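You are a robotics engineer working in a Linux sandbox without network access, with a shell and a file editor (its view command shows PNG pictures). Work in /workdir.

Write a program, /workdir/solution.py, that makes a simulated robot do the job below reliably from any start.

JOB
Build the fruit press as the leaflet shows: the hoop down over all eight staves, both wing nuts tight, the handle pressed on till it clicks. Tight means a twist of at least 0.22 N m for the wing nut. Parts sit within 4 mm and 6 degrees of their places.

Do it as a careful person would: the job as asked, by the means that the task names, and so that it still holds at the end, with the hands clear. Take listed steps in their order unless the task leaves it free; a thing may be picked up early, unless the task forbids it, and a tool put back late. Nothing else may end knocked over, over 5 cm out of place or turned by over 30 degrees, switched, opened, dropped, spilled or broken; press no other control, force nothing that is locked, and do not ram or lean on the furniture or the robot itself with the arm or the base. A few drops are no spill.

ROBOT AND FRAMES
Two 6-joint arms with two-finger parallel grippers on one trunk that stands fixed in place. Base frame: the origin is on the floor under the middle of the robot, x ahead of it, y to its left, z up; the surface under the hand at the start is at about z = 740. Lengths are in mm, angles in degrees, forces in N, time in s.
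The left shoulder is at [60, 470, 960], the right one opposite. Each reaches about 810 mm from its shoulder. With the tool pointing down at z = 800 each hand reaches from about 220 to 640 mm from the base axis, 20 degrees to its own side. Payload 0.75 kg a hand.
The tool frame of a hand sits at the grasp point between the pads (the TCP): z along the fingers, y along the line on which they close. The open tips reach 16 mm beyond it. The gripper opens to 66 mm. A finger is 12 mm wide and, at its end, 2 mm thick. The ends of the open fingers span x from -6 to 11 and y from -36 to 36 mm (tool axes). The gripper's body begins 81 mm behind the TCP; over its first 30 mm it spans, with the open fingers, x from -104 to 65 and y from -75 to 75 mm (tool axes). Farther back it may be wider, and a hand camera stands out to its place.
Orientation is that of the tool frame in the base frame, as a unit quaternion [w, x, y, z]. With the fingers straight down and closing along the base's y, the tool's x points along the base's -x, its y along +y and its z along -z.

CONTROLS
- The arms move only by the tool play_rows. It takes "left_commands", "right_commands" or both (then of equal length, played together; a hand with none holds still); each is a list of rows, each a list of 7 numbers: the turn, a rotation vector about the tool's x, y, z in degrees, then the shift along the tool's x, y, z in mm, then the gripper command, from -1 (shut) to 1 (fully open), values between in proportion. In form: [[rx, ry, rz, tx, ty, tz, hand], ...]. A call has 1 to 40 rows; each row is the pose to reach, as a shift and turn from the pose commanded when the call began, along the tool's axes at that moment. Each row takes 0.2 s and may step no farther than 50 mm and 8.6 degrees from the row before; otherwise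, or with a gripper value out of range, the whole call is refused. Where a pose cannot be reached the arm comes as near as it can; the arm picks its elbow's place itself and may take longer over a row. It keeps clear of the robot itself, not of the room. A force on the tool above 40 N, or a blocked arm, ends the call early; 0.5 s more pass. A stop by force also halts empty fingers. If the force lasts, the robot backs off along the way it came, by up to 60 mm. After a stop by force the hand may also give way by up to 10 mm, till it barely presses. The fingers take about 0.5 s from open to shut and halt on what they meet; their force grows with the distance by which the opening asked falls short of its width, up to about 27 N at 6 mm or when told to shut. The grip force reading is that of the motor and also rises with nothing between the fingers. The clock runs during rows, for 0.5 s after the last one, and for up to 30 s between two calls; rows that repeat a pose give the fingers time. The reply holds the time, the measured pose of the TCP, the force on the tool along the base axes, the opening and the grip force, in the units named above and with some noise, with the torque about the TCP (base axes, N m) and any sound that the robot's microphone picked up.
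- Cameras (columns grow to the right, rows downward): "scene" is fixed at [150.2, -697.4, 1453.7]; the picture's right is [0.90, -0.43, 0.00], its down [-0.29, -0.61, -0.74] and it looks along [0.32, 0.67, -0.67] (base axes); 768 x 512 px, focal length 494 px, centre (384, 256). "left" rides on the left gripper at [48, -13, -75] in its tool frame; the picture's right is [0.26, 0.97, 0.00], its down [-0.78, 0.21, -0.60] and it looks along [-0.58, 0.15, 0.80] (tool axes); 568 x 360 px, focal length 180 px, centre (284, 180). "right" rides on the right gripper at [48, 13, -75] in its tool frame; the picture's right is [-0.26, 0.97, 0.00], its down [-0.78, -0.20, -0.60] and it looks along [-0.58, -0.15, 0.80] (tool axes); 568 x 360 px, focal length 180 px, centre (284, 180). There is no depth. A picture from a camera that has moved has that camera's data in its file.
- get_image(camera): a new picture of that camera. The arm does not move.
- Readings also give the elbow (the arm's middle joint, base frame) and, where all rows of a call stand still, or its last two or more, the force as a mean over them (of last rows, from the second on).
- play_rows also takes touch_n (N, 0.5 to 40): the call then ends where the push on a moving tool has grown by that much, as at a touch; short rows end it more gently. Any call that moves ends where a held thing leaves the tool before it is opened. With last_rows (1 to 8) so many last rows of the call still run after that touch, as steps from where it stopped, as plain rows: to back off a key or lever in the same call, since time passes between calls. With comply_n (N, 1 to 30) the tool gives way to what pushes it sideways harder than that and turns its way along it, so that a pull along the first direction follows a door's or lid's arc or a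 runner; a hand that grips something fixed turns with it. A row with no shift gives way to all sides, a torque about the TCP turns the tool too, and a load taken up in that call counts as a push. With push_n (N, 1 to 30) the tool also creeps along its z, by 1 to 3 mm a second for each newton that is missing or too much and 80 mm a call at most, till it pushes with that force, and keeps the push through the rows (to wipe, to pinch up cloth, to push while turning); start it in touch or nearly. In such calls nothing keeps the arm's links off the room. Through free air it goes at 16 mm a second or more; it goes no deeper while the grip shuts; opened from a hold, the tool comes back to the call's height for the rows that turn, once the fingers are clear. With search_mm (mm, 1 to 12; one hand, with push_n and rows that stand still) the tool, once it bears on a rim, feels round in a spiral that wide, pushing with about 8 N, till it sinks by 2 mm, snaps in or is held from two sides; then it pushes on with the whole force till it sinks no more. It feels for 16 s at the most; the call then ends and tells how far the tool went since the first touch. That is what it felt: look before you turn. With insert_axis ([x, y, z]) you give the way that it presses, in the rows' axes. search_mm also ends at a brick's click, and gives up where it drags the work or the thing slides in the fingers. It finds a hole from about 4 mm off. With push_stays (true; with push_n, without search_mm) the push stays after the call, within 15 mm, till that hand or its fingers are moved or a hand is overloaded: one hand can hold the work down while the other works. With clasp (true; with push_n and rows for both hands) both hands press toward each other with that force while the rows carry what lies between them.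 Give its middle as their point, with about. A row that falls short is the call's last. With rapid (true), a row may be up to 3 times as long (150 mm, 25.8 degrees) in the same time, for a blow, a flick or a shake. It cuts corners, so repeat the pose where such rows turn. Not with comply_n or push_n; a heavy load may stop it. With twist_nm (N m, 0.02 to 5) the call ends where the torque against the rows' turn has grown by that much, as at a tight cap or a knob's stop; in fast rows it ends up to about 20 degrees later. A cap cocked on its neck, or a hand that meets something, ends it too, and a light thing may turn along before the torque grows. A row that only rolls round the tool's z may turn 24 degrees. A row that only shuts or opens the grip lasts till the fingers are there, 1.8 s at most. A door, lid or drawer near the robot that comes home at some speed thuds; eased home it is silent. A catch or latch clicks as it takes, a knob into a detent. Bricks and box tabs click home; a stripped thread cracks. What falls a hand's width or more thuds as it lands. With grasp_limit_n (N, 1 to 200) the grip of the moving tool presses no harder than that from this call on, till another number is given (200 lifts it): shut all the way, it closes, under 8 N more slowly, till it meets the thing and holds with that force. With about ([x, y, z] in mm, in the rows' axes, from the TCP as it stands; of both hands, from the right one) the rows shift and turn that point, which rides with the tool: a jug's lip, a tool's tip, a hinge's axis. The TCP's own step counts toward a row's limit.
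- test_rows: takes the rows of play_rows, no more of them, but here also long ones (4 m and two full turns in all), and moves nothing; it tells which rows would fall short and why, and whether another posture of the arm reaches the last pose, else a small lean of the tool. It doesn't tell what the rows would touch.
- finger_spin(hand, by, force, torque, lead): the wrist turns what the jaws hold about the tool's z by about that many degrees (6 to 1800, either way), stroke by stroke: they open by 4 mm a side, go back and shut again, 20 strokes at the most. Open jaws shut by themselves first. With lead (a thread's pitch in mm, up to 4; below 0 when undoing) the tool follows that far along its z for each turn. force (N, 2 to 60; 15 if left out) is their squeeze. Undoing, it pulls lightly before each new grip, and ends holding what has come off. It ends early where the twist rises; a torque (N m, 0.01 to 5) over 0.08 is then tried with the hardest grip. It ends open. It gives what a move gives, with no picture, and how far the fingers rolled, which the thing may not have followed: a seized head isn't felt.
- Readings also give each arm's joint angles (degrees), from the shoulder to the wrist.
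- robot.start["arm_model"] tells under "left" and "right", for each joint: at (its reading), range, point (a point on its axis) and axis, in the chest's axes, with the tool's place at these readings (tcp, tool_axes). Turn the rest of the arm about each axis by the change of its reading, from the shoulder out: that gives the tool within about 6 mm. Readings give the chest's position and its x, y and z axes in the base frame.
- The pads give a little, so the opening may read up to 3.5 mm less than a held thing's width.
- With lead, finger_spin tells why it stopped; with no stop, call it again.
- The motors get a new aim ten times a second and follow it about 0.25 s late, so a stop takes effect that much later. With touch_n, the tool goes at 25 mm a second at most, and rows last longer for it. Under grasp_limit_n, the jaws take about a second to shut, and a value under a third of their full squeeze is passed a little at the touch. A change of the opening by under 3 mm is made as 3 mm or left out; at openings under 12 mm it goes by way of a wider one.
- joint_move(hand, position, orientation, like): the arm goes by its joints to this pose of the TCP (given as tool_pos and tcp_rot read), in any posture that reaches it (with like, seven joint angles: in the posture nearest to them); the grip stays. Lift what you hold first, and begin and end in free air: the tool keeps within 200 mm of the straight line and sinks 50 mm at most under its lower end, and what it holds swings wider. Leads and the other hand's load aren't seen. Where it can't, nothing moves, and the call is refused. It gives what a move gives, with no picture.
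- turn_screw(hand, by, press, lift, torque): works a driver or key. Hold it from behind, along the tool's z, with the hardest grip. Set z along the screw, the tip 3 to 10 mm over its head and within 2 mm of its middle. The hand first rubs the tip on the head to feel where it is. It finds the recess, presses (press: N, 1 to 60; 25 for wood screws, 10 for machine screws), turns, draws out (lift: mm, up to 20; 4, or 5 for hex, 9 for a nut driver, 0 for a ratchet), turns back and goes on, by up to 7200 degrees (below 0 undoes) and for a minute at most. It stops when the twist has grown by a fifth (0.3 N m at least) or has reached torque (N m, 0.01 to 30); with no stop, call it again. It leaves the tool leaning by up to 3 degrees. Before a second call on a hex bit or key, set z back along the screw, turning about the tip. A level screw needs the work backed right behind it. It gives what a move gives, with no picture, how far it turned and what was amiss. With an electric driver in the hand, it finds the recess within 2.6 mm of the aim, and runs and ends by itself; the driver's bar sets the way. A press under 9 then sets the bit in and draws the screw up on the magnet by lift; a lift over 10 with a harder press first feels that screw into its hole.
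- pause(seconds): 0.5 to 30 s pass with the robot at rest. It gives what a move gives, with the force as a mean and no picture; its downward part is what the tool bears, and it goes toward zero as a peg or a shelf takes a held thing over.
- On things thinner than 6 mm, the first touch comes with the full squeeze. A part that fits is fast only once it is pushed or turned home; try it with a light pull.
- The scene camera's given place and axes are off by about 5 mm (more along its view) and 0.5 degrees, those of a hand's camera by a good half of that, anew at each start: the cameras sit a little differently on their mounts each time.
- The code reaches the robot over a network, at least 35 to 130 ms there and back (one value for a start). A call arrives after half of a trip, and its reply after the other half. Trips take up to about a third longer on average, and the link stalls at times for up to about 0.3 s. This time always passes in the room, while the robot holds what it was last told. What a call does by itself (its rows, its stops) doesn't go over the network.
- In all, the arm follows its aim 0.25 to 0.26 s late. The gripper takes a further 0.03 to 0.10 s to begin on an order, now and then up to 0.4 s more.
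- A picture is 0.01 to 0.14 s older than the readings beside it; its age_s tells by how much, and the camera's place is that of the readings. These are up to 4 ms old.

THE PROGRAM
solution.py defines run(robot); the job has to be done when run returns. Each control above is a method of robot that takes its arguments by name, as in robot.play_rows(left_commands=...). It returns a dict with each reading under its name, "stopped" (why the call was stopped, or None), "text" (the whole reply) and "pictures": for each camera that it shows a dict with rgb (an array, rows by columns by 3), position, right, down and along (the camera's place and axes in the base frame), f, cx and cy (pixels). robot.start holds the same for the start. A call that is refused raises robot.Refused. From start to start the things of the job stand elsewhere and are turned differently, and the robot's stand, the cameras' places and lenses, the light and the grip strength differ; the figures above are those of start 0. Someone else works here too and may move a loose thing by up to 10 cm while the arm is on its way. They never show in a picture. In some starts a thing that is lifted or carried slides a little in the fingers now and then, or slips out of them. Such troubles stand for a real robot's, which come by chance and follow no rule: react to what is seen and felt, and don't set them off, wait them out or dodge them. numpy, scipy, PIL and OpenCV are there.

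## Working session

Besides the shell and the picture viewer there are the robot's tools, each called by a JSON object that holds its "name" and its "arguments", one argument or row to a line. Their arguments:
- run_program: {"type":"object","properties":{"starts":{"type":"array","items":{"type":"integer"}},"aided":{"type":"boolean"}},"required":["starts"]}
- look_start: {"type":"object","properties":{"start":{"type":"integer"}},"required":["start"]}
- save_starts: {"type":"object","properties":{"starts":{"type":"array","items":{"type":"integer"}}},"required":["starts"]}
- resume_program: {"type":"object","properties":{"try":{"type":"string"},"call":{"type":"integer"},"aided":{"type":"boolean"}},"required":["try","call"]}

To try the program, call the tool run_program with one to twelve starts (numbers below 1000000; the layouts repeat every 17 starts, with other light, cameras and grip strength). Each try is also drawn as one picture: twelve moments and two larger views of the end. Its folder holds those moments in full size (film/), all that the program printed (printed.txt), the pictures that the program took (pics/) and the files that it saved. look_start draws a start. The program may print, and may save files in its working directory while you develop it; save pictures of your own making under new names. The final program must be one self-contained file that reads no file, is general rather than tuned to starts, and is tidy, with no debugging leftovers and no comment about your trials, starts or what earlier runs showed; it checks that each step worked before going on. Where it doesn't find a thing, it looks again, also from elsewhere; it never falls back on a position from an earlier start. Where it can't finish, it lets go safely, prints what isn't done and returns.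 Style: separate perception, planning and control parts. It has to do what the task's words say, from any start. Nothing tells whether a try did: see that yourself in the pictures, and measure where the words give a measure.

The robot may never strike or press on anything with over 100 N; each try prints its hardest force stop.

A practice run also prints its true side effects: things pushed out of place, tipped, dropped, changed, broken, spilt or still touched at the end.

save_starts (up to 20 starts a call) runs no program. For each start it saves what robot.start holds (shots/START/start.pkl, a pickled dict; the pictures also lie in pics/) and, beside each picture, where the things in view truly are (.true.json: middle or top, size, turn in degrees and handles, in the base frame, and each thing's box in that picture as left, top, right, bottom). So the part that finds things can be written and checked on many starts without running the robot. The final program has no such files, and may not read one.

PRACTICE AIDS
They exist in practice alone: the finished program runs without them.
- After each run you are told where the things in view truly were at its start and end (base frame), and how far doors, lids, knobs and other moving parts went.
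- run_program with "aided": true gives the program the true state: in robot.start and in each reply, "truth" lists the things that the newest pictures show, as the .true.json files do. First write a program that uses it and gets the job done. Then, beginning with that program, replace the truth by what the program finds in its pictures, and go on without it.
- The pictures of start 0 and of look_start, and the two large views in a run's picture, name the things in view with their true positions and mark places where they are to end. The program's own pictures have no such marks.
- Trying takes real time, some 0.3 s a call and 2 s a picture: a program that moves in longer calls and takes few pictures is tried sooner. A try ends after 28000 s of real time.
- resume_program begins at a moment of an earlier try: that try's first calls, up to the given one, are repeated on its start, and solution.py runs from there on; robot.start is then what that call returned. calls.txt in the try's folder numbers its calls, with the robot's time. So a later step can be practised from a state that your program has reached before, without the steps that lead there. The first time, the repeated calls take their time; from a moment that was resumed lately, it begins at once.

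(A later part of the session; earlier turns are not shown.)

```bash
cd /workdir; cat src/d_view.py src/e_track.py src/e_where.py
```

```text
# =============================================================================
# Perception: pictures, and the fitting of shapes to them
# =============================================================================

def ramp(value, low, high):
    return np.clip((value - low) / (high - low), 0, 1)


def camera_of(picture):
    axes = np.c_[picture["right"], picture["down"], picture["along"]]
    return pose(Rotation.from_matrix(axes).as_matrix(), picture["position"])


def sample(image, pixels):
    pixels = pixels.astype(np.float32)
    return cv2.remap(image, pixels[..., 0], pixels[..., 1], cv2.INTER_LINEAR, borderMode=cv2.BORDER_REPLICATE)


class View:
    """One picture with its camera, its gradients and a map of each colour."""

    def __init__(self, picture, camera=None, tool=None, gap=None):
        self.camera = camera_of(picture) if camera is None else camera
        self.tool, self.gap = tool, gap
        self.f = picture["f"]
        self.middle = np.array([picture["cx"], picture["cy"]]) - 0.5
        self.rgb = np.asarray(picture["rgb"], np.float32)
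        self.size = self.rgb.shape[:2]
        smooth = cv2.GaussianBlur(self.rgb, (0, 0), 0.6)
        level = 45 + 0.5 * cv2.GaussianBlur(self.rgb.max(2), (0, 0), 2.0)[..., None]
        self.slopes = [cv2.Scharr(smooth, -1, dx, 1 - dx, scale=1 / 32) / level for dx in (1, 0)]
        self.hidden = np.zeros(self.size, np.uint8)
        if tool is not None:
            self.hide(fingers_at(tool, gap), 3)
        self.cues = self._colour_maps(smooth)

    def _colour_maps(self, smooth):
        rows, columns = np.mgrid[0:self.size[0]:4, 0:self.size[1]:4]
        spots = self.on_plane(np.stack([columns, rows], -1), TABLE_Z)
        colours = smooth[rows, columns]
        plain = (self.hidden[rows, columns] == 0) & (np.ptp(colours, axis=-1) < 0.4 * colours.max(-1))
        table = plain & (np.abs(spots[..., 0] - 460) < 200) & (np.abs(spots[..., 1]) < 560)
        chosen = colours[table if table.sum() > 200 else self.hidden[rows, columns] == 0]
        chosen = chosen[chosen.sum(1) >= np.percentile(chosen.sum(1), 35)]
        self.balanced = smooth / np.maximum(np.median(chosen, axis=0), 1)
        r, g, b = cv2.split(self.balanced.astype(np.float32))
        redness, yellowness = (r - g) / (r + g + 0.08), (g - b) / (g + b + 0.08)
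        pits = 1 - g / (cv2.morphologyEx(g, cv2.MORPH_CLOSE, np.ones((7, 7), np.uint8)) + 1e-3)
        yellow = ramp(yellowness, 0.09, 0.16) * ramp(redness, 0.30, 0.22) * ramp(r, 0.15, 0.25)
        return {"red": ramp(redness, 0.16, 0.28),
                "wood": yellow * ramp(redness, 0.01, 0.05),
                "brass": yellow * ramp(yellowness, 0.16, 0.30),
                "black": ramp(np.maximum(r, g), 0.62, 0.38) * ramp(redness, 0.3, 0.2),
                "speckled": ramp(cv2.blur(np.minimum(pits, 0.12), (5, 5)), 0.01, 0.06)}

    def project(self, points):
        local = apply(inv(self.camera), points)
        return self.middle + self.f * local[..., :2] / np.maximum(local[..., 2:], 1.0)

    def rays(self, pixels):
        local = (np.asarray(pixels, float) - self.middle) / self.f
        return np.concatenate([local, np.ones_like(local[..., :1])], -1) @ self.camera[:3, :3].T

    def on_plane(self, pixels, z):
        rays = self.rays(pixels)
        return self.camera[:3, 3] + rays * (z - self.camera[2, 3]) / np.minimum(rays[..., 2:], -1e-3)

    def shows(self, pixels, margin=2):
        x, y = np.round(pixels).astype(int).T
        inside = (x >= margin) & (y >= margin) & (x < self.size[1] - margin) & (y < self.size[0] - margin)
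        inside[inside] = self.hidden[y[inside], x[inside]] == 0
        return inside

    def mask(self, shape, place, colour=None):
        """The pixels that a shape, or its bodies of one colour, would cover."""
        local = apply(inv(self.camera) @ place, shape.vertices)
        pixels = np.clip(self.project(apply(place, shape.vertices)), -2e4, 2e4)
        corners = local[shape.triangles]
        facing = (np.cross(corners[:, 1] - corners[:, 0], corners[:, 2] - corners[:, 0]) * corners[:, 0]).sum(1) < 0
        facing &= corners[..., 2].min(1) > 2
        if colour in shape.colours:
            facing &= shape.triangle_tint == shape.colours.index(colour)
        image = np.zeros(self.size, np.uint8)
        for triangle in np.round(pixels[shape.triangles[facing]] * 16).astype(np.int32):
            cv2.fillConvexPoly(image, triangle, 1, shift=4)
        return image

    def covered(self, things, margin):
        masks = [self.mask(shape, place) for shape, place in things] + [np.zeros(self.size, np.uint8)]
        return cv2.dilate(np.bitwise_or.reduce(masks), np.ones((2 * margin + 1,) * 2, np.uint8))

    def hide(self, things, margin):
        """Leaves what lies behind these things out of all later fits."""
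        self.hidden |= self.covered(things, margin)


def blocked(points, corners):
    """Which points lie behind any of the triangles; all in the camera's frame."""
    normals = np.cross(corners[:, 1] - corners[:, 0], corners[:, 2] - corners[:, 0])
    offsets = (normals * corners[:, 0]).sum(1)
    corners, normals, offsets = corners[offsets < 0], normals[offsets < 0], offsets[offsets < 0]
    rays = unit(points).astype(np.float32)
    within = np.ones((len(points), len(corners)), bool)
    for k in range(3):
        within &= rays @ np.cross(corners[:, k], corners[:, (k + 1) % 3]).astype(np.float32).T < 0
    ray, face = np.nonzero(within)
    reach = offsets[face] / np.minimum((rays[ray] * normals[face]).sum(1), -1e-9)
    result = np.zeros(len(points), bool)
    result[ray[reach < norm(points[ray], axis=1) - 0.8]] = True
    return result


class Outline:
    """The edge points of a shape that a view should show, and the edges found near them."""

    def __init__(self, view, shape, place, reach, others=()):
        self.view = view
        local = inv(view.camera) @ place
        points = apply(local, shape.points)
        facing = np.einsum("nkj,nj->nk", shape.normals @ local[:3, :3].T, unit(points))
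        limb = (facing[:, 0] < 0) != (facing[:, 1] < 0)
        pixels = view.project(apply(place, shape.points))
        index = np.flatnonzero((limb | shape.sharp & (facing.min(1) < 0)) & (points[:, 2] > 15) & view.shows(pixels))
        corners = np.vstack([apply(inv(view.camera) @ at, body.vertices)[body.triangles]
                             for body, at in [(shape, place), *others]])
        self.index = index = index[~blocked(points[index], corners)]
        self.points, self.pixels = shape.points[index], pixels[index]
        self.count = len(index)
        if not self.count:
            return
        steps = view.project(apply(place, self.points + 0.1 * shape.steps[index])) - self.pixels
        self.weight = np.minimum(norm(steps, axis=1) * 10 / 3.0, 1.0)
        self.across = unit(steps[:, ::-1] * (1, -1))
        offsets = np.arange(-reach - 2, reach + 3)
        line = self.pixels[:, None] + offsets[:, None] * self.across[:, None]
        self._find_edges(line, offsets)
        self._weigh_by_colour(line, shape, place, others)

    def _find_edges(self, line, offsets):
        slope_x, slope_y = (sample(slope, line) for slope in self.view.slopes)
        nx, ny = self.across[:, 0, None, None], self.across[:, 1, None, None]
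        strength = norm(slope_x * nx + slope_y * ny, axis=2)
        straight = strength - 0.7 * norm(slope_y * nx - slope_x * ny, axis=2)
        before, here, after = strength[:, 1:-3], strength[:, 2:-2], strength[:, 3:-1]
        peak = (here > before) & (here >= after) & (sample(self.view.hidden, line[:, 2:-2]) == 0)
        self.offsets = offsets[2:-2] + 0.5 * (after - before) / np.maximum(2 * here - before - after, 1e-6) * peak
        self.merit = peak * (0.7 * ramp(straight[:, 2:-2], 0.012, 0.05) + 0.3 * ramp(straight[:, 2:-2], 0.05, 0.2))

    def _weigh_by_colour(self, line, shape, place, others):
        """An edge counts for less where the colours beside it are not the expected ones."""
        self.border = np.zeros(self.count, bool)
        for tint, colour in enumerate(shape.colours):
            mine = shape.tint[self.index] == tint
            if colour not in self.view.cues or not mine.any():
                continue
            mask = self.view.mask(shape, place, colour)
            for body, at in others:
                if colour in body.colours:
                    mask |= self.view.mask(body, at, colour)
            cue = sample(self.view.cues[colour], line[mine])
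            sides = [sample(mask, (self.pixels[mine] + s * self.across[mine])[:, None]) for s in (-2.0, 2.0)]
            for covered, seen in zip(sides, (cue[:, :-4], cue[:, 4:])):
                self.merit[mine] *= np.where(covered > 0, 0.15 + 0.85 * seen, 1 - 0.7 * seen)
            self.border[mine] = (sides[0] != sides[1])[:, 0]

    def moved(self, place):
        return ((self.view.project(apply(place, self.points)) - self.pixels) * self.across).sum(1)

    def match(self, place, blur):
        """Each point's distance to the edges near it, and how much that counts."""
        gaps = self.offsets - self.moved(place)[:, None]
        shares = self.merit * np.exp(-0.5 * (gaps / blur) ** 2)
        total = shares.sum(1)
        return (shares * gaps).sum(1) / (total + 1e-9), total / (total + 0.15) * self.weight

    def jacobian(self, place):
        local = inv(self.view.camera) @ place
        points = apply(local, self.points)
        depth = np.maximum(points[:, 2:], 1.0)
        pull = np.c_[self.across, -(self.across * points[:, :2]).sum(1, keepdims=True) / depth] * self.view.f / depth
        pull = pull @ local[:3, :3]
        return np.c_[pull, np.radians(np.cross(self.points, pull))]


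def spread(place, shifts, turns, frame=None):
    """The covariance of a pose's twist, from errors along and about the axes of a frame."""
    frame = pose(position=place[:3, 3]) if frame is None else frame
    local = inv(place) @ frame
    lever = np.radians(np.cross(local[:3, :3].T, -local[:3, 3]).T)
    mapping = np.block([[local[:3, :3], lever], [np.zeros((3, 3)), local[:3, :3]]])
    mapping = mapping * np.r_[np.broadcast_to(shifts, 3), np.broadcast_to(turns, 3)]
    return mapping @ mapping.T + 1e-6 * np.eye(6)


class Fit:
    """A shape's pose as fitted to the edges in one or more views, held by a prior.

    seen is how much of its outline should show, and support the share of that which does;
    it counts for less where the edges that run in some one direction are missing.
    """

    def __init__(self, views, shape, prior, covariance, others=(), start=None, blurs=(3.0, 1.6, 0.8)):
        self.place = prior if start is None else start
        self.support, self.seen = 0.0, 0.0
        stiffness = inv(covariance)
        for blur in blurs:
            outlines = [Outline(view, shape, self.place, int(2.5 * blur) + 1, others) for view in views]
            self.outlines = outlines = [outline for outline in outlines if outline.count > 3]
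            if not outlines:
                return
            for share in (1.0, 1.0, 0.9, 0.8, 0.7, 0.7):
                normal, pull = stiffness.copy(), -stiffness @ twist(inv(prior) @ self.place)
                for outline in outlines:
                    gaps, weights = outline.match(self.place, blur * share)
                    weights = weights / max(blur, 1.0) ** 2 * np.where(outline.border, 1.0, min(1.0, 1 / blur))
                    jacobian = outline.jacobian(self.place)
                    normal += jacobian.T @ (jacobian * weights[:, None])
                    pull += jacobian.T @ (gaps * weights)
                self.place = self.place @ untwist(np.linalg.solve(normal, pull))
        self.seen = sum(outline.weight.sum() for outline in outlines)
        matched = np.concatenate([outline.match(self.place, 0.7)[1] for outline in outlines])
        across = np.vstack([outline.across for outline in outlines])
        found, wanted = (across.T @ (across * weights[:, None])
                         for weights in (matched, np.concatenate([outline.weight for outline in outlines])))
        weakest = np.linalg.eigvals(inv(wanted + 2 * np.eye(2)) @ found).real.min()
        self.support = min(matched.sum() / self.seen, 1.5 * weakest)

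    def shows(self, least):
        return self.seen > 25 and self.support > least


def slide_match(view, shape, place, reach, colour):
    """Slides a shape's patch of one colour over the picture; gives the best pose and its score."""
    mask = view.mask(shape, place, colour)
    if mask.sum() < 12:
        return place, -1.0
    width = int(np.clip(0.2 * np.sqrt(mask.sum()), 2, 7))
    template = mask * 2.0 - cv2.dilate(mask, np.ones((2 * width + 1,) * 2, np.uint8))
    x, y, w, h = cv2.boundingRect((template != 0).astype(np.uint8))
    evidence = np.pad((2 * view.cues[colour] - 1) * (view.hidden == 0), reach).astype(np.float32)
    patch = template[y:y + h, x:x + w].astype(np.float32)
    scores = cv2.matchTemplate(evidence[y:y + h + 2 * reach, x:x + w + 2 * reach], patch, cv2.TM_CCORR)
    steps = np.arange(-reach, reach + 1) / reach
    scores = scores / np.abs(patch).sum() - 0.03 * (steps[:, None] ** 2 + steps ** 2)
    row, column = np.unravel_index(scores.argmax(), scores.shape)
    pixel = np.array([columns.mean(), rows.mean()])
    old, new = unit(view.rays(np.array([pixel, pixel + (column - reach, row - reach)])))
    distance = norm(apply(place, shape.centre) - view.camera[:3, 3])
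    return shift(*(new - old) * distance) @ place, scores.max()



def nearby(thing, things):
    return [(item.shape, item.place) for item in things if item is not thing and norm(item.centre - thing.centre) < 260]


def best_fit(view, shape, prior, covariance, others, starts, blurs, enough):
    """Fits from one start after another, till a fit is good enough."""
    best = None
    for start in starts:
        fit = Fit([view], shape, prior, covariance, others, start, blurs)
        if best is None or fit.support > best.support:
            best = fit
        if best.support > enough:
            break
    return best


def scattered(place, covariance, count):
    steps = np.random.default_rng(0).multivariate_normal(np.zeros(6), covariance, count)
    return [place] + [place @ untwist(step) for step in steps]


def track(view, thing, others, shifts=1.5, turns=0.4):
    """Fits a thing near where it is taken to be; the hand's own pose may be off by so much."""
    prior = thing.levelled()
    centre = shift(*thing.centre)
    covariance = (spread(prior, shifts, turns, view.tool)
                  + spread(prior, (thing.doubt, thing.doubt, 0), (0, 0, 60 * thing.doubt / thing.shape.radius), centre))
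    distance = norm(thing.centre - view.camera[:3, 3])
    reach = view.f * norm([thing.doubt / distance, shifts / distance, math.radians(turns)])
    starts = scattered(thing.place, covariance, 4)
    if reach > 4 and thing.colour in view.cues:
        starts.insert(0, slide_match(view, thing.shape, thing.place, int(3 * reach), thing.colour)[0])
    blurs = [blur for blur in (7.0, 4.5) if blur < 1.3 * reach] + [2.8, 1.6, 0.9]
    return best_fit(view, thing.shape, prior, covariance, others, starts, blurs, 0.62)


def track_resting(view, thing, others, **doubts):
    """The fit and the rest of a thing that may have rolled over; a wrong rest also shows as a wrong height."""
    def merit(pair):
        fit, twin = pair
        height = (apply(fit.place, twin.shape.centre) - apply(twin.levelled(), twin.shape.centre))[2]
        return fit.support - 0.004 * height ** 2 + 0.05 * (twin is thing)

    fit, twin = max([(track(view, twin, others, **doubts), twin) for twin in (thing, *thing.tumbled())], key=merit)
    return fit, twin.rest


def track_held(view, thing, held, others, slacks):
    """Fits a thing in the fingers near a pose in the tool's frame; each slack lets it have slid farther."""
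    prior, best = view.tool @ held, None
    for slack in slacks:
        covariance = slack ** 2 * spread(prior, (3.0, 0.6, 3.0), (1.5, 4.0, 2.5), view.tool @ shift(3, 0, 8))
        blurs = [blur for blur in (7.0, 4.5, 2.8) if blur < 5 * slack] + [1.6, 0.9]
        starts = scattered(prior, covariance, int(5 * slack))
        fit = best_fit(view, thing.kind.fitted, prior, covariance, others, starts, blurs, 0.7)
        if best is None or fit.shows(max(0.45, best.support + 0.12)):
            best = fit
        if best.shows(0.6):
            break
    return best


def track_spun(view, nut):
    """Fits a nut on its post, whichever way it has been turned."""
    covariance = spread(nut.place, (nut.doubt, nut.doubt, max(nut.doubt, 1)), (1, 1, 200), shift(*nut.centre))
    starts = [nut.place @ rot_z(angle) for angle in range(0, 180, 12)]
    return best_fit(view, nut.shape, nut.place, covariance, (), starts, (4.5, 2.8, 1.6, 0.9)[nut.doubt < 1.5:], 0.75)


def sits_alike(thing, place):
    """Whether a seen pose is the thing's noted one, within what a picture can tell."""
    miss, change = apply(place, thing.shape.centre) - thing.centre, turn_of(inv(thing.place) @ place)
    tilt, yaw = thing.kind.play
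    return norm(miss[:2]) < 3.5 and abs(miss[2]) < 4.5 and norm(change[:2]) < tilt and abs(change[2]) < yaw


def clutter(view, patch, tool, points, weights):
    """How much of a patch of a hand's view would be filled by points, 4 mm apart, if the tool were elsewhere."""
    points = apply(view.tool @ inv(tool), points)
    depths = apply(inv(view.camera), points)[:, 2]
    x, y = np.round(view.project(points)).astype(int).T
    inside = (depths > 20) & (x >= 0) & (y >= 0) & (x < view.size[1]) & (y < view.size[0])
    areas = weights[inside] * (4 * view.f / depths[inside]) ** 2
    return areas @ patch[y[inside], x[inside]] / (2 * patch.sum())


MAP_STEP = 2.0
MAP = np.stack(np.meshgrid(np.arange(140, 820, MAP_STEP), np.arange(-760, 760, MAP_STEP), indexing="ij"), -1)


def overview(views, colour, height, known):
    """How much the views agree on a colour at each spot of a level slice; known things are left out."""
    spots = np.concatenate([MAP, np.full((*MAP.shape[:2], 1), TABLE_Z + height)], -1).astype(np.float32)
    total, weights = 0.0, 0.0
    for view in views:
        local = apply(inv(view.camera), spots)
        pixels = view.middle + view.f * local[..., :2] / np.maximum(local[..., 2:], 1.0)
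        open_part = np.pad(1 - (view.hidden | view.covered(known, 3))[1:-1, 1:-1], 1)
        weight = sample(open_part, pixels) * (local[..., 2] > 20) * (view.f ** 2 / (local ** 2).sum(-1)) ** 1.5
        total, weights = total + weight * (2 * sample(view.cues[colour], pixels) - 1), weights + weight
    return (total / (weights + 0.004)).astype(np.float32)


def table_front(views):
    """How far ahead of the robot the table begins."""
    beyond = np.maximum.reduce([overview(views, colour, 0, ()) for colour in ("red", "wood", "black")])
    profile = np.median(beyond[:100, np.abs(MAP[0, :, 1]) < 350], axis=1)
    return MAP[np.argmax(profile[:-6] - profile[6:]) + 3, 0, 0]


def outline_from_above(kind, place):
    """A template of a part's patch of colour as seen from above, with a border, and the patch's height."""
    shape, half = kind.shape, int(kind.shape.radius / MAP_STEP) + 8
    mine = shape.triangles[[kind.colour not in shape.colours or shape.colours[tint] == kind.colour
                            for tint in shape.triangle_tint]]
    corners = apply(place, shape.vertices)[mine] - (*apply(place, shape.centre)[:2], 0)
    mask = np.zeros((2 * half + 1,) * 2, np.uint8)
    for triangle in np.round((corners[..., 1::-1] / MAP_STEP + half) * 16).astype(np.int32):
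        cv2.fillConvexPoly(mask, triangle, 1, shift=4)
    border = cv2.dilate(mask, np.ones((13, 13), np.uint8)) - cv2.dilate(mask, np.ones((3, 3), np.uint8))
    areas = np.abs(np.cross(corners[:, 1] - corners[:, 0], corners[:, 2] - corners[:, 0])[:, 2])
    return (mask / mask.sum() - border / border.sum()).astype(np.float32) / 2, np.average(corners[..., 2].mean(1), weights=areas)


def guesses(kind, rest, views, known, count):
    """The likeliest spots for a part that rests so, each with a score and its likeliest poses."""
    yaws = np.arange(0, 360 / (len(kind.symmetry) if rest[2, 2] > 0.99 else 1), 15 if kind.shape.radius < 40 else 7.5)
    templates = [outline_from_above(kind, rot_z(yaw) @ rest) for yaw in yaws]
    evidence = overview(views, kind.colour, templates[0][1], known)
    scores = np.array([cv2.filter2D(evidence, -1, template) for template, _ in templates])
    best = scores.max(0)
    for _ in range(count):
        cell = np.unravel_index(best.argmax(), best.shape)
        spot, by_yaw = MAP[cell], scores[(slice(None), *cell)]
        places = [on_table(*spot, yaw) @ shift(*-apply(rest, kind.shape.centre)[:2]) @ rest
                  for yaw in yaws[np.argsort(-by_yaw)]]
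        yield float(best[cell]), places
        best[norm(MAP - spot, axis=-1) < kind.shape.radius] = -1
        if best.max() < by_yaw.max() - 0.2:
            return


def clearest(views, thing, things, count):
    """The views that show most of a thing."""
    def pixels(view):
        distance = norm(thing.centre - view.camera[:3, 3])
        before = [(item.shape, item.place) for item in things
                  if item is not thing and norm(item.centre - view.camera[:3, 3]) < distance]
        mask = view.mask(thing.shape, thing.place)
        return np.count_nonzero(mask > (view.hidden | view.covered(before, 0))) if mask.any() else 0

    areas = np.array([pixels(view) for view in views])
    return [views[k] for k in np.argsort(-areas)[:count] if areas[k] > max(40, 0.25 * areas.max())]


def confirm(thing, views, things, **doubts):
    """Fits a guessed thing to the views that show it best, and tells how well its edges agree with them."""
    fits = [track(view, thing, nearby(thing, things), **doubts) for view in clearest(views, thing, things, 3)]
    if not any(fit.seen for fit in fits):
        return 0.0
    thing.place = max(fits, key=lambda fit: fit.support ** 3 * fit.seen).place
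    thing.place = thing.levelled()
    return np.average([fit.support for fit in fits], weights=[fit.seen for fit in fits])


def candidates(kind, views, things, **doubts):
    """Where a part of this kind may be, apart from the known things, each with its merit."""
    known = [(thing.shape, thing.place) for thing in things]
    for rest in kind.rests:
        for score, places in guesses(kind, rest, views, known, 3):
            tried = []
            for place in places:
                if score > 0.25 and all(norm(turn_of(inv(place) @ earlier)) > kind.confusion for earlier in tried):
                    tried += [place @ same for same in kind.symmetry]
                    thing = Thing(kind, place, rest, 4.0)
                    yield score, confirm(thing, views, things, **doubts), thing


def find(kind, views, things, **doubts):
    """The likeliest part of this kind that is not among the known things; None if the views show none."""
    found = [(score + support, thing) for score, support, thing in candidates(kind, views, things, **doubts)
             if support > 0.4 and score + support > 0.85]
    return max(found, key=lambda pair: pair[0])[1] if found else None


def fit_errors(views, sightings, foot):
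    """The errors of both arms' readings and the foot's pose, from the foot's poses in the tools' frames."""
    doubts = np.tile([0.7, 0.7, 0.7, 2.5, 2.0, 2.5, 4, 4, 4, 1.5, 1.5, 1.5], 2)

    def residuals(x):
        errors = dict(zip(HANDS, x[:24].reshape(2, 12)))
        misses = [twist(inv(true_tool(view.hand, view.joints, errors[view.hand])) @ on_table(*x[24:]) @ inv(seen))
                  for view, seen in zip(views, sightings)]
        return np.r_[(np.array(misses) / (1, 1, 1, 0.2, 0.2, 0.2)).ravel(), x[:24] / doubts]

    x = least_squares(residuals, np.r_[np.zeros(24), planar(foot)], loss="soft_l1", f_scale=2.0).x
    return dict(zip(HANDS, x[:24].reshape(2, 12))), on_table(*x[24:])


def calibrate(views, foot):
    """Finds the errors of the arms' readings from their views of the foot, and corrects the views; or gives None."""
    for doubt, shifts, turns in ((6.0, 5.0, 3.0), (2.0, 2.5, 1.0), (1.0, 1.5, 0.5)):
        foot.doubt = doubt
        fits = {view: track(view, foot, (), shifts, turns) for view in views}
        good = [view for view in views if fits[view].support > 0.5 and fits[view].seen > 150]
        if not good:
            return None
        errors, foot.place = fit_errors(good, [inv(view.tool) @ fits[view].place for view in good], foot.place)
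        for view in views:
            tool = true_tool(view.hand, view.joints, errors[view.hand])
            view.camera, view.tool = tool @ inv(view.tool) @ view.camera, tool
    return errors if all(sum(view.hand == hand for view in good) >= 3 for hand in HANDS) else None
```

```bash
cd /workdir; cat src/f_plan.py
```

```text
# =============================================================================
# Planning: clearances, grasps, routes, and where to draw the foot
# =============================================================================

TRAVEL_MARGIN, STOP_COST = 22.0, 5.0
STATION = (360.0, 0.0, 90.0)
STAND = np.array([(x, y, z) for x in (150, 185) for y in range(-600, 601, 15) for z in (745, 765, 785)], float)


def cloud_of(things):
    return np.vstack([STAND] + [apply(thing.place, thing.shape.cloud) for thing in things])


def arm_clearance(hand, joints, solid, cloud, limit):
    forearm = elbow_of(hand, joints) @ rot_y(joints[2] - CRANK)
    return min(solid.clearance(forward(hand, joints), cloud, limit), FOREARM_SOLID.clearance(forearm, cloud, limit))


def posture_cost(hand, tools):
    """How awkward the worst of these poses is for the arm; infinite if one is out of reach."""
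    reach = max(stretch(hand, tool) for tool in tools)
    if reach > FULL_REACH - 3:
        return np.inf
    joints = np.array([inverse(hand, tool) for tool in tools])
    if not all(allowed(row + way * 1.5) for row in joints for way in (-1, 1)):
        return np.inf
    strains = [(reach - 555) / 25, (reach - 578) / 5, (40 - joints[:, 4].min()) / 12,
               (np.abs(joints[:, 5]).max() - 130) / 30, np.abs(joints[:, 3]).max() / 70, (joints[:, 1].max() - 62) / 3,
               angle_between(tools[0][:3, 2], -UP) / 60]
    return (np.maximum(strains, 0) ** 2).sum()


class Berth:
    """A pose in which a thing may be left, on a base or on the table.  The base guides it from the height of entry."""

    def __init__(self, base, local, entry=0.0, cost=0.0):
        self.base, self.local, self.entry, self.cost = base, local, entry, cost
        self.lift = max(30.0, entry + 20)

    @property
    def place(self):
        return self.base.place @ self.local if self.base else self.local

    def holds(self, thing):
        return thing.seat is self.base and norm(apply(self.place, thing.shape.centre) - thing.centre) < 12


def berths(kind, base, local, entry=0.0, cost=0.0):
    return [Berth(base, local @ same, entry, cost) for same in kind.symmetry]


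def pockets(foot):
    return [berths(KINDS["stave"], foot, rot_z(-90) @ same @ shift(0, POCKET_RADIUS, FLOOR_Z), WALL_TOP - FLOOR_Z)
            for same in turns(8)]


def slots(rack):
    return [berths(KINDS["stave"], rack, shift(x, y, 11.5), 14.5) for x, y in RACK_SLOTS]


def all_holds(kind, wanted=None):
    """The cost of each hand's use of each wanted grasp."""
    return {(hand, grasp): grasp.cost for hand in HANDS for grasp in filter(wanted, kind.grasps)}


def nearest_hand(point):
    return min(HANDS, key=lambda hand: norm(point - SHOULDER[hand]))


class Stance:
    """The hand at a berth, to take or leave a thing there: whether it fits, and how wide it may open."""

    def __init__(self, hand, grasp, berth, taking):
        self.hand, self.grasp, self.berth, self.place = hand, grasp, berth, berth.place
        self.tilt, self.cost, self.opening = UPRIGHT if taking or grasp.tilt is None else grasp.tilt, np.inf, None
        if self.tilt is not UPRIGHT and (berth.base or self.place[2, 2] < 0.99):
            return
        self.tool = self.place @ self.tilt @ (grasp.approach if taking else grasp.tool)
        if self.tool[2, 2] < -0.4 and stretch(hand, self.tool) < FULL_REACH:
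            self.tools = [self.tool, shift(z=berth.lift) @ self.tool, self.tool @ shift(z=-25), self.tool @ shift(z=-55)]
            self.cost = berth.cost + posture_cost(hand, self.tools)

    def check(self, around, own):
        """Adds the cost of tight room, among the things around and at the part itself."""
        whole = np.vstack([around, apply(self.place @ self.tilt, own)])
        joints = [inverse(self.hand, tool) for tool in self.tools]
        shut = gripper_solid(self.hand, round(self.grasp.width))
        carried = arm_clearance(self.hand, joints[1], shut, around, 8)
        best = np.inf
        for spare in (36, 24) if self.grasp.skew else (24, 16, 10, 7):
            opening = min(round(self.grasp.width) + spare, 66)
            solid = gripper_solid(self.hand, opening)
            room = min([carried] + [arm_clearance(self.hand, joints[k], solid, whole, 8) for k in (0, 2, 3)])
            cost = ((8 - room) / 3) ** 2 if room > 1.0 else np.inf
            if cost < best:
                best, self.opening = cost, opening
            if room >= 8 or carried <= 1.0:
                break
        self.cost += best
        return self


def cheapest(stances, around, own, bound=np.inf):
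    """The cheapest of the stances that the hand has room for; None if there is none under the bound."""
    best, patience = None, 6
    for stance in sorted(stances, key=lambda stance: stance.cost):
        patience -= best is not None
        if stance.cost >= bound or patience < 0:
            break
        if stance.check(around, own).cost < bound:
            best, bound = stance, stance.cost
    return best


class Errand:
    """The ways to leave a thing at any of some berths: the best stance for each hand and grasp."""

    def __init__(self, kind, targets, around, holds):
        self.kind, self.around, self.ends = kind, around, []
        for (hand, grasp), cost in holds.items():
            end = cheapest([Stance(hand, grasp, berth, False) for berth in targets], around, kind.shape.cloud)
            if end:
                end.cost += cost
                self.ends.append(end)
        self.ends.sort(key=lambda end: end.cost)

    def transfer(self, origins):
        """The cost and the two stances of the best way from one of these berths."""
        best = np.inf, None, None
        for end in self.ends:
            start = cheapest([Stance(end.hand, end.grasp, berth, True) for berth in origins],
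                             self.around, self.kind.shape.cloud, best[0] - end.cost)
            if start:
                best = start.cost + end.cost, start, end
        return best


def plan_transfer(thing, targets, stops, others, last_holds, holds, content):
    """The first transfer on the best way to one of the targets; it is the only one if that costs less than content.

    stops gives berths at which the thing may change hands or grasps, in groups that differ only by its symmetry.
    """
    here = inv(thing.seat.place) @ thing.place if thing.seat else thing.place
    around, origins = cloud_of(others), berths(thing.kind, thing.seat, here, thing.entry)
    errand = Errand(thing.kind, targets, around, last_holds)
    best = errand.transfer(origins)
    for _ in range(2):
        if best[0] < content:
            break
        onward = [(group, errand.transfer(group)[0]) for group in stops()]
        errand = Errand(thing.kind, [Berth(berth.base, berth.local, berth.entry, cost + STOP_COST)
                                     for group, cost in onward if cost < best[0] for berth in group], around, holds)
        best, content = min(best, errand.transfer(origins), key=lambda way: way[0]), 3 * content
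    return best


def sweep(first, second, step=1.5):
    count = int(np.abs((second - first) * (1, 1, 1, 0.6, 0.6, 0.4)).max() / step) + 1
    return [first + (second - first) * (k + 1) / count for k in range(count)]


def postures_near(hand, joints, count):
    """Postures by which an arm may get away from this one: none, the plain ones, or so many chance ones."""
    if count != 1:
        return joints + np.random.default_rng(0).normal((0, -12, 5, 0, 0, 0), (8, 10, 15, 12, 15, 15), (count, 6))
    tool = forward(hand, joints)
    moves = [shift(z=50) @ tool, shift(z=100) @ tool, tool @ shift(z=-70)]
    moves += [shift(*side[:2, 0] * 30, 20) @ tool for side in turns(8)]
    straight = [inverse(hand, moved) for moved in moves if reachable(hand, moved)]
    return straight + [np.clip(posture + (0, -angle, 0, 0, angle, 0), *(JOINT_RANGE + (1, -1)).T)
                       for posture in [joints] + straight[:3] for angle in (9, 18, 30)]


def plan_route(hand, start, goal, solid, cloud, widening):
    """Postures from start to goal that keep clear of the cloud, the more so the farther from the ends; or None."""
    ends = [(forward(hand, joints)[:3, 3], arm_clearance(hand, joints, solid, cloud, TRAVEL_MARGIN))
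            for joints in (start, goal)]

    def clear(joints):
        point = forward(hand, joints)[:3, 3]
        margin = min([TRAVEL_MARGIN] + [room - 3 + widening * max(0, norm(point - end) - 25) for end, room in ends])
        return arm_clearance(hand, joints, solid, cloud, TRAVEL_MARGIN + 1) >= margin

    @functools.cache
    def free(first, second):
        steps = sweep(nodes[first], nodes[second])
        return all(clear(joints) for joints in steps[len(steps) // 2::6] + steps)

    nodes = [start, goal]
    for count in (0, 1, 150):
        nodes += [joints for end in (start, goal) for joints in postures_near(hand, end, count)
                  if allowed(joints) and joints[2] > CRANK + 15 and clear(joints)]
        lengths = norm((np.array(nodes)[:, None] - nodes) * (1, 1, 1, 0.4, 0.4, 0.2), axis=-1) + 2
        for _ in range(400):
            before, route = dijkstra(lengths, indices=1, return_predecessors=True)[1], [0]
            while before[route[-1]] >= 0:
                route.append(before[route[-1]])
            shut = next((leg for leg in zip(route, route[1:]) if not free(*sorted(leg))), None)
            if len(route) == 1:
                break
            if not shut:
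                return [nodes[k] for k in route[1:]]
            lengths[shut] = lengths[shut[::-1]] = 0
    return None


def handy_places(thing, hand, others, front, rest, keep_out=np.zeros((0, 2))):
    """Free places on the table from which a hand can take a thing with ease, each as a group of berths."""
    spots = np.array([(x, y) for x in range(290, 561, 15) for y in range(-555, 511, 15)], float)
    size = norm((apply(rest, thing.shape.vertices) - apply(rest, thing.shape.centre))[:, :2], axis=1).max()
    room = distance_map(np.vstack([cloud_of(others)[:, :2], keep_out]))[cells_of(spots)] - size
    reach = norm(spots - SHOULDER[hand][:2], axis=1)
    cost = ((np.maximum(70 - room, 0) / 20) ** 2 + (np.maximum(np.abs(reach - 420) - 70, 0) / 35) ** 2
            + norm(spots - thing.centre[:2], axis=1) / 300 + (np.maximum(np.abs(spots[:, 1]) - 450, 0) / 70) ** 2)
    cost[(room < 20) | (reach > 600) | (spots[:, 0] - size < max(front + 25, 255))] = np.inf
    groups = []
    for _ in range(7):
        spot, least = spots[cost.argmin()], cost.min()
        for yaw in (0, 35, -35, 70, -70)[:1 if len(thing.kind.symmetry) > 4 else 5] if np.isfinite(least) else ():
            place = on_table(*spot, heading(spot - SHOULDER[hand][:2]) - 90 + yaw) @ rest
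            place = shift(*(spot - apply(place, thing.shape.centre)[:2])) @ place
            groups.append(berths(thing.kind, None, place, 0, least + (yaw / 35) ** 2))
        cost[norm(spots - spot, axis=1) < 70] = np.inf
    return groups


def parked(hand):
    return outward(hand, (235, -SENSE[hand] * 440, 1090))


def overlooking(point, target, roll=0.0):
    """The tool at a point, turned so that the target lies in the clear part of its camera's picture."""
    sight = np.asarray(target, float) - point
    lean = min(angle_between(sight, -UP) - 18, 35)
    return shift(*point) @ rot_z(heading(sight)) @ rot_y(-lean) @ POINTING_DOWN @ rot_z(roll)


def survey_poses(hand):
    """Poses high over the table from which a hand's camera sees all of its half and the middle."""
    mirror = np.array([1, -SENSE[hand], 1])
    return [overlooking(point * mirror, (*target, TABLE_Z + 30) * mirror, roll) for point, target, roll in (
        ((300, 430, 1060), (450, 430), 0), ((420, 330, 1050), (660, 330), 0), ((480, 270, 1050), (500, -40), 25),
        ((300, 330, 1060), (480, 0), 0), ((330, 110, 1050), (520, -60), -30), ((290, 20, 1000), (500, -40), 20))]


def lookouts(hand, spot, cloud):
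    """Poses from which a hand's camera sees a spot from near by, each from another side."""
    for side in (0, 55, -55):
        frame = shift(*spot) @ rot_z(heading(SHOULDER[hand] - spot) + side)
        for distance, height in sorted(itertools.product((70, 130, 200, 280), (130, 190, 260, 330)), key=norm):
            tool = overlooking(apply(frame, (distance, 0, height)), spot)
            if tool[0, 3] > 220 and posture_cost(hand, [tool]) < 5 and arm_clearance(
                    hand, inverse(hand, tool), gripper_solid(hand, 66), cloud, 40) > 30:
                yield tool
                break


def plain_pose(view, load, held, goal, solid, others, front):
    """A pose, at or near a goal, in which the hand's camera sees its load before a ground of another colour."""
    hand, cloud = view.hand, cloud_of(others)
    patch = view.covered([(load.shape, view.tool @ held)], 8) > view.hidden
    floor = np.array(list(itertools.product(np.arange(front - 300, front, 8), range(-700, 700, 8), [TABLE_Z])))
    points = np.vstack([floor] + [apply(thing.place, thing.shape.cloud) for thing in others])
    weights = np.concatenate([np.full(len(floor), 3.0)] + [
        np.full(len(thing.shape.cloud), 1.0 if thing.colour == load.colour else 0.1) for thing in others])
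    ways = [(clutter(view, patch, goal, points, weights) - 0.05, goal)]
    for x, y in itertools.product(range(280, 600, 45), range(-450, 451, 45)):
        spot = np.array([x, y, goal[2, 3]])
        tool = shift(*spot) @ rot_z(heading(spot - SHOULDER[hand]) - heading(goal[:3, 3] - SHOULDER[hand])) @ pose(goal[:3, :3])
        detour = (norm(spot - view.tool[:3, 3]) + norm(spot - goal[:3, 3]) - norm((goal - view.tool)[:3, 3])) / 4000
        if detour < ways[0][0] and posture_cost(hand, [tool]) < 8:
            ways.append((clutter(view, patch, tool, points, weights) + detour, tool))
    return next(tool for _, tool in sorted(ways, key=lambda way: way[0])
                if tool is goal or arm_clearance(hand, inverse(hand, tool), solid, cloud, 30) > 25)


def pressing_stance(handle):
    """The hand, and its pose on the handle, that sets the open fingertips on the middle line of the bar."""
    ways = []
    for grasp, same in itertools.product(pinch("bar", (0, 0, 16), 0, 0, 0, range(-30, 31, 2)), turns(2)):
        tips = apply(same @ grasp.tool, FINGERS[1].vertices * (1, 0, 1))
        local = shift(*(0, 0, 16) - tips[tips[:, 2].argmin()]) @ same @ grasp.tool
        tools = [shift(z=height) @ handle.place @ local for height in (0, 25)]
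        ways += [(abs(grasp.lean) / 4 + posture_cost(hand, tools), hand, local) for hand in HANDS]
    return min(ways, key=lambda way: way[0])[1:]


FOOTPRINT = np.array([(0, 0, 86), (100, 0, 20), (-100, 0, 20), (0, 102, 14), (0, -102, 14),
                      *[(x, y, 16) for x in (-70, 70) for y in (-70, 70)]], float)
GRID_CORNER, GRID_SIZE, GRID_STEP = np.array([100.0, -700.0]), (200, 350), 4.0


def cells_of(points):
    cells = np.round((points[..., :2] - GRID_CORNER) / GRID_STEP).astype(int)
    return np.clip(cells[..., 0], 0, GRID_SIZE[0] - 1), np.clip(cells[..., 1], 0, GRID_SIZE[1] - 1)


def distance_map(points):
    """How far each spot of the table is from the nearest of the points, seen from above."""
    free = np.ones(GRID_SIZE, np.uint8)
    free[cells_of(points)] = 0
    return cv2.distanceTransform(free, cv2.DIST_L2, 5) * GRID_STEP


def planar(place):
    return np.array([place[0, 3], place[1, 3], heading(place[:2, 0])])


def spots_on_foot(states, local):
    """Where points of the foot lie for each of its states (x, y, yaw)."""
    spots = (states[..., :1] + 1j * states[..., 1:2]
             + np.exp(1j * np.radians(states[..., 2:])) * (local[:, 0] + 1j * local[:, 1]))
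    return np.stack([spots.real, spots.imag], -1)


def foot_room(states, distances):
    return (distances[cells_of(spots_on_foot(states, FOOTPRINT))] - FOOTPRINT[:, 2]).min(-1)


def swept(states):
    """Points round all that the foot covers in these states, with some room to spare."""
    edge = np.vstack([circle(radius + 8, 0, 24)[:, :2] + (x, y) for x, y, radius in FOOTPRINT] + [(0, 0)])
    return spots_on_foot(np.array(states), edge).reshape(-1, 2)


def softly(excess):
    return np.where(excess < 1.5, excess ** 2, 3 * excess - 2.25)


def station_cost(states, stave_hand, front):
    """How badly the foot stands for the work: both posts have to be in reach from straight above."""
    overhang = np.maximum(front + 26 - spots_on_foot(states, FOOTPRINT[-4:])[..., 0].min(-1), 0)
    posts = spots_on_foot(states, np.array([(POST_X, 0), (-POST_X, 0)]))
    post_reach = np.minimum(*[norm(posts - SHOULDER[hand][:2], axis=-1) for hand in HANDS])
    cost = softly(np.maximum(post_reach - 520, 0) / 12).sum(-1) + (np.maximum(355 - states[..., 0], 0) / 8) ** 2
    for hand in HANDS:
        cost += softly(np.maximum(norm(states[..., :2] - SHOULDER[hand][:2], axis=-1) - 555, 0) / 25)
    toward = SHOULDER[stave_hand][:2] - states[..., :2]
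    askew = wrap(np.degrees(np.arctan2(toward[..., 1], toward[..., 0])) - states[..., 2], 180)
    return cost + (np.maximum(np.abs(askew) - 10, 0) / 25) ** 2 + (overhang / 3) ** 2


def drawn(states, angles, ways, count):
    """The foot's states, 10 mm apart, as its rim is pinched at these angles and drawn these ways."""
    path = [states + 0.0 * np.stack([angles + ways] * 3, -1)]
    for _ in range(count):
        radial = np.radians(path[-1][..., 2] + angles)
        spin = 10 * np.sin(np.radians(ways) - radial) * RIM_RADIUS / (RIM_RADIUS ** 2 + 100.0 ** 2)
        path.append(path[-1] + np.stack([10 * np.cos(np.radians(ways)) + spin * RIM_RADIUS * np.sin(radial),
                                         10 * np.sin(np.radians(ways)) - spin * RIM_RADIUS * np.cos(radial),
                                         np.degrees(spin)], -1))
    return np.stack(path, -2)


def best_rim_stance(foot, hand, angle, around):
    """The best pinch on the foot's rim at this angle; one that is skew to the rim slips more easily."""
    stances = []
    for skew, yaw in itertools.product((0, 7, 14, 21), (90, -90)):
        for grasp in pinch("rim", (0, 0, 0), yaw, 6, 5, range(-30, 31, 10), (skew / 6) ** 2, best=0):
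            grasp.tool = grasp.approach = rot_z(angle) @ shift(RIM_RADIUS, 0, RIM_TOP - 4) @ rot_y(skew) @ grasp.tool
            stances.append(Stance(hand, grasp, Berth(None, foot.place, 0, grasp.cost), True))
    return cheapest(stances, around, foot.shape.cloud)


def has_room(stance, place, around, margin):
    tool = place @ stance.grasp.tool
    return reachable(stance.hand, shift(z=40) @ tool) and reachable(stance.hand, tool) and arm_clearance(
        stance.hand, inverse(stance.hand, tool), gripper_solid(stance.hand, stance.opening), around, 20) > margin


def too_soft(hand, paths, angles, ways):
    """Where a pull runs too far across the line to the shoulder: an arm is soft that way, the more so far out."""
    radial = np.radians(paths[..., 2] + angles[..., None])
    offsets = paths[..., 0] + 1j * paths[..., 1] + RIM_RADIUS * np.exp(1j * radial) - complex(*SHOULDER[hand][:2])
    across = np.abs(np.sin(np.angle(offsets) - np.radians(ways)[:, None]))
    return np.maximum.accumulate(across > (410 / np.abs(offsets)) ** 2, -1)


def plan_draw(foot, fixed, loose, stave_hand, front):
    """The best next pull on the foot: its stance, the states on the way, and the things that lie in it; or None."""
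    angles, ways = np.arange(0, 360, 10.0), np.arange(0, 360, 4.0)
    fixed = cloud_of(fixed)
    paths = drawn(planar(foot.place), angles[:, None], ways, 30)
    cost = station_cost(paths, stave_hand, front)
    cost[cost > cost[0, 0, 0] - 1.5] = np.inf
    cost += 0.03 * np.arange(31)
    room = foot_room(paths, distance_map(fixed))
    cost[np.minimum.accumulate(room, -1) < min(25, room[0, 0, 0] - 2)] = np.inf
    touched = {}
    for thing in loose:
        room = foot_room(paths, distance_map(apply(thing.place, thing.shape.cloud)))
        touched[thing] = np.minimum.accumulate(room, -1) < min(22, room[0, 0, 0] - 2)
        cost += touched[thing] * {"nut": 0.3, "disc": 0.3}.get(thing.name, 4.0)
    cost = np.array([np.where(too_soft(hand, paths, angles[:, None], ways), np.inf, cost) for hand in HANDS])
    stances = {}
    while np.isfinite(cost.min()):
        side, row, way, count = np.unravel_index(cost.argmin(), cost.shape)
        if (side, row) not in stances:
            stance = stances[side, row] = best_rim_stance(foot, HANDS[side], angles[row], fixed)
            cost[side, row] += 0.6 * max(stance.cost - 5, 0) if stance else np.inf
            continue
        stance, path = stances[side, row], paths[row, way, :count + 1]
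        cramped = [k for k, state in enumerate(path) if not has_room(stance, on_table(*state), fixed, 10)]
        if not cramped:
            return stance, path, [thing for thing in touched if touched[thing][row, way, count]]
        cost[side, row, np.arange(way - 2, way + 3) % len(ways), cramped[0]:] = np.inf
    return None
```

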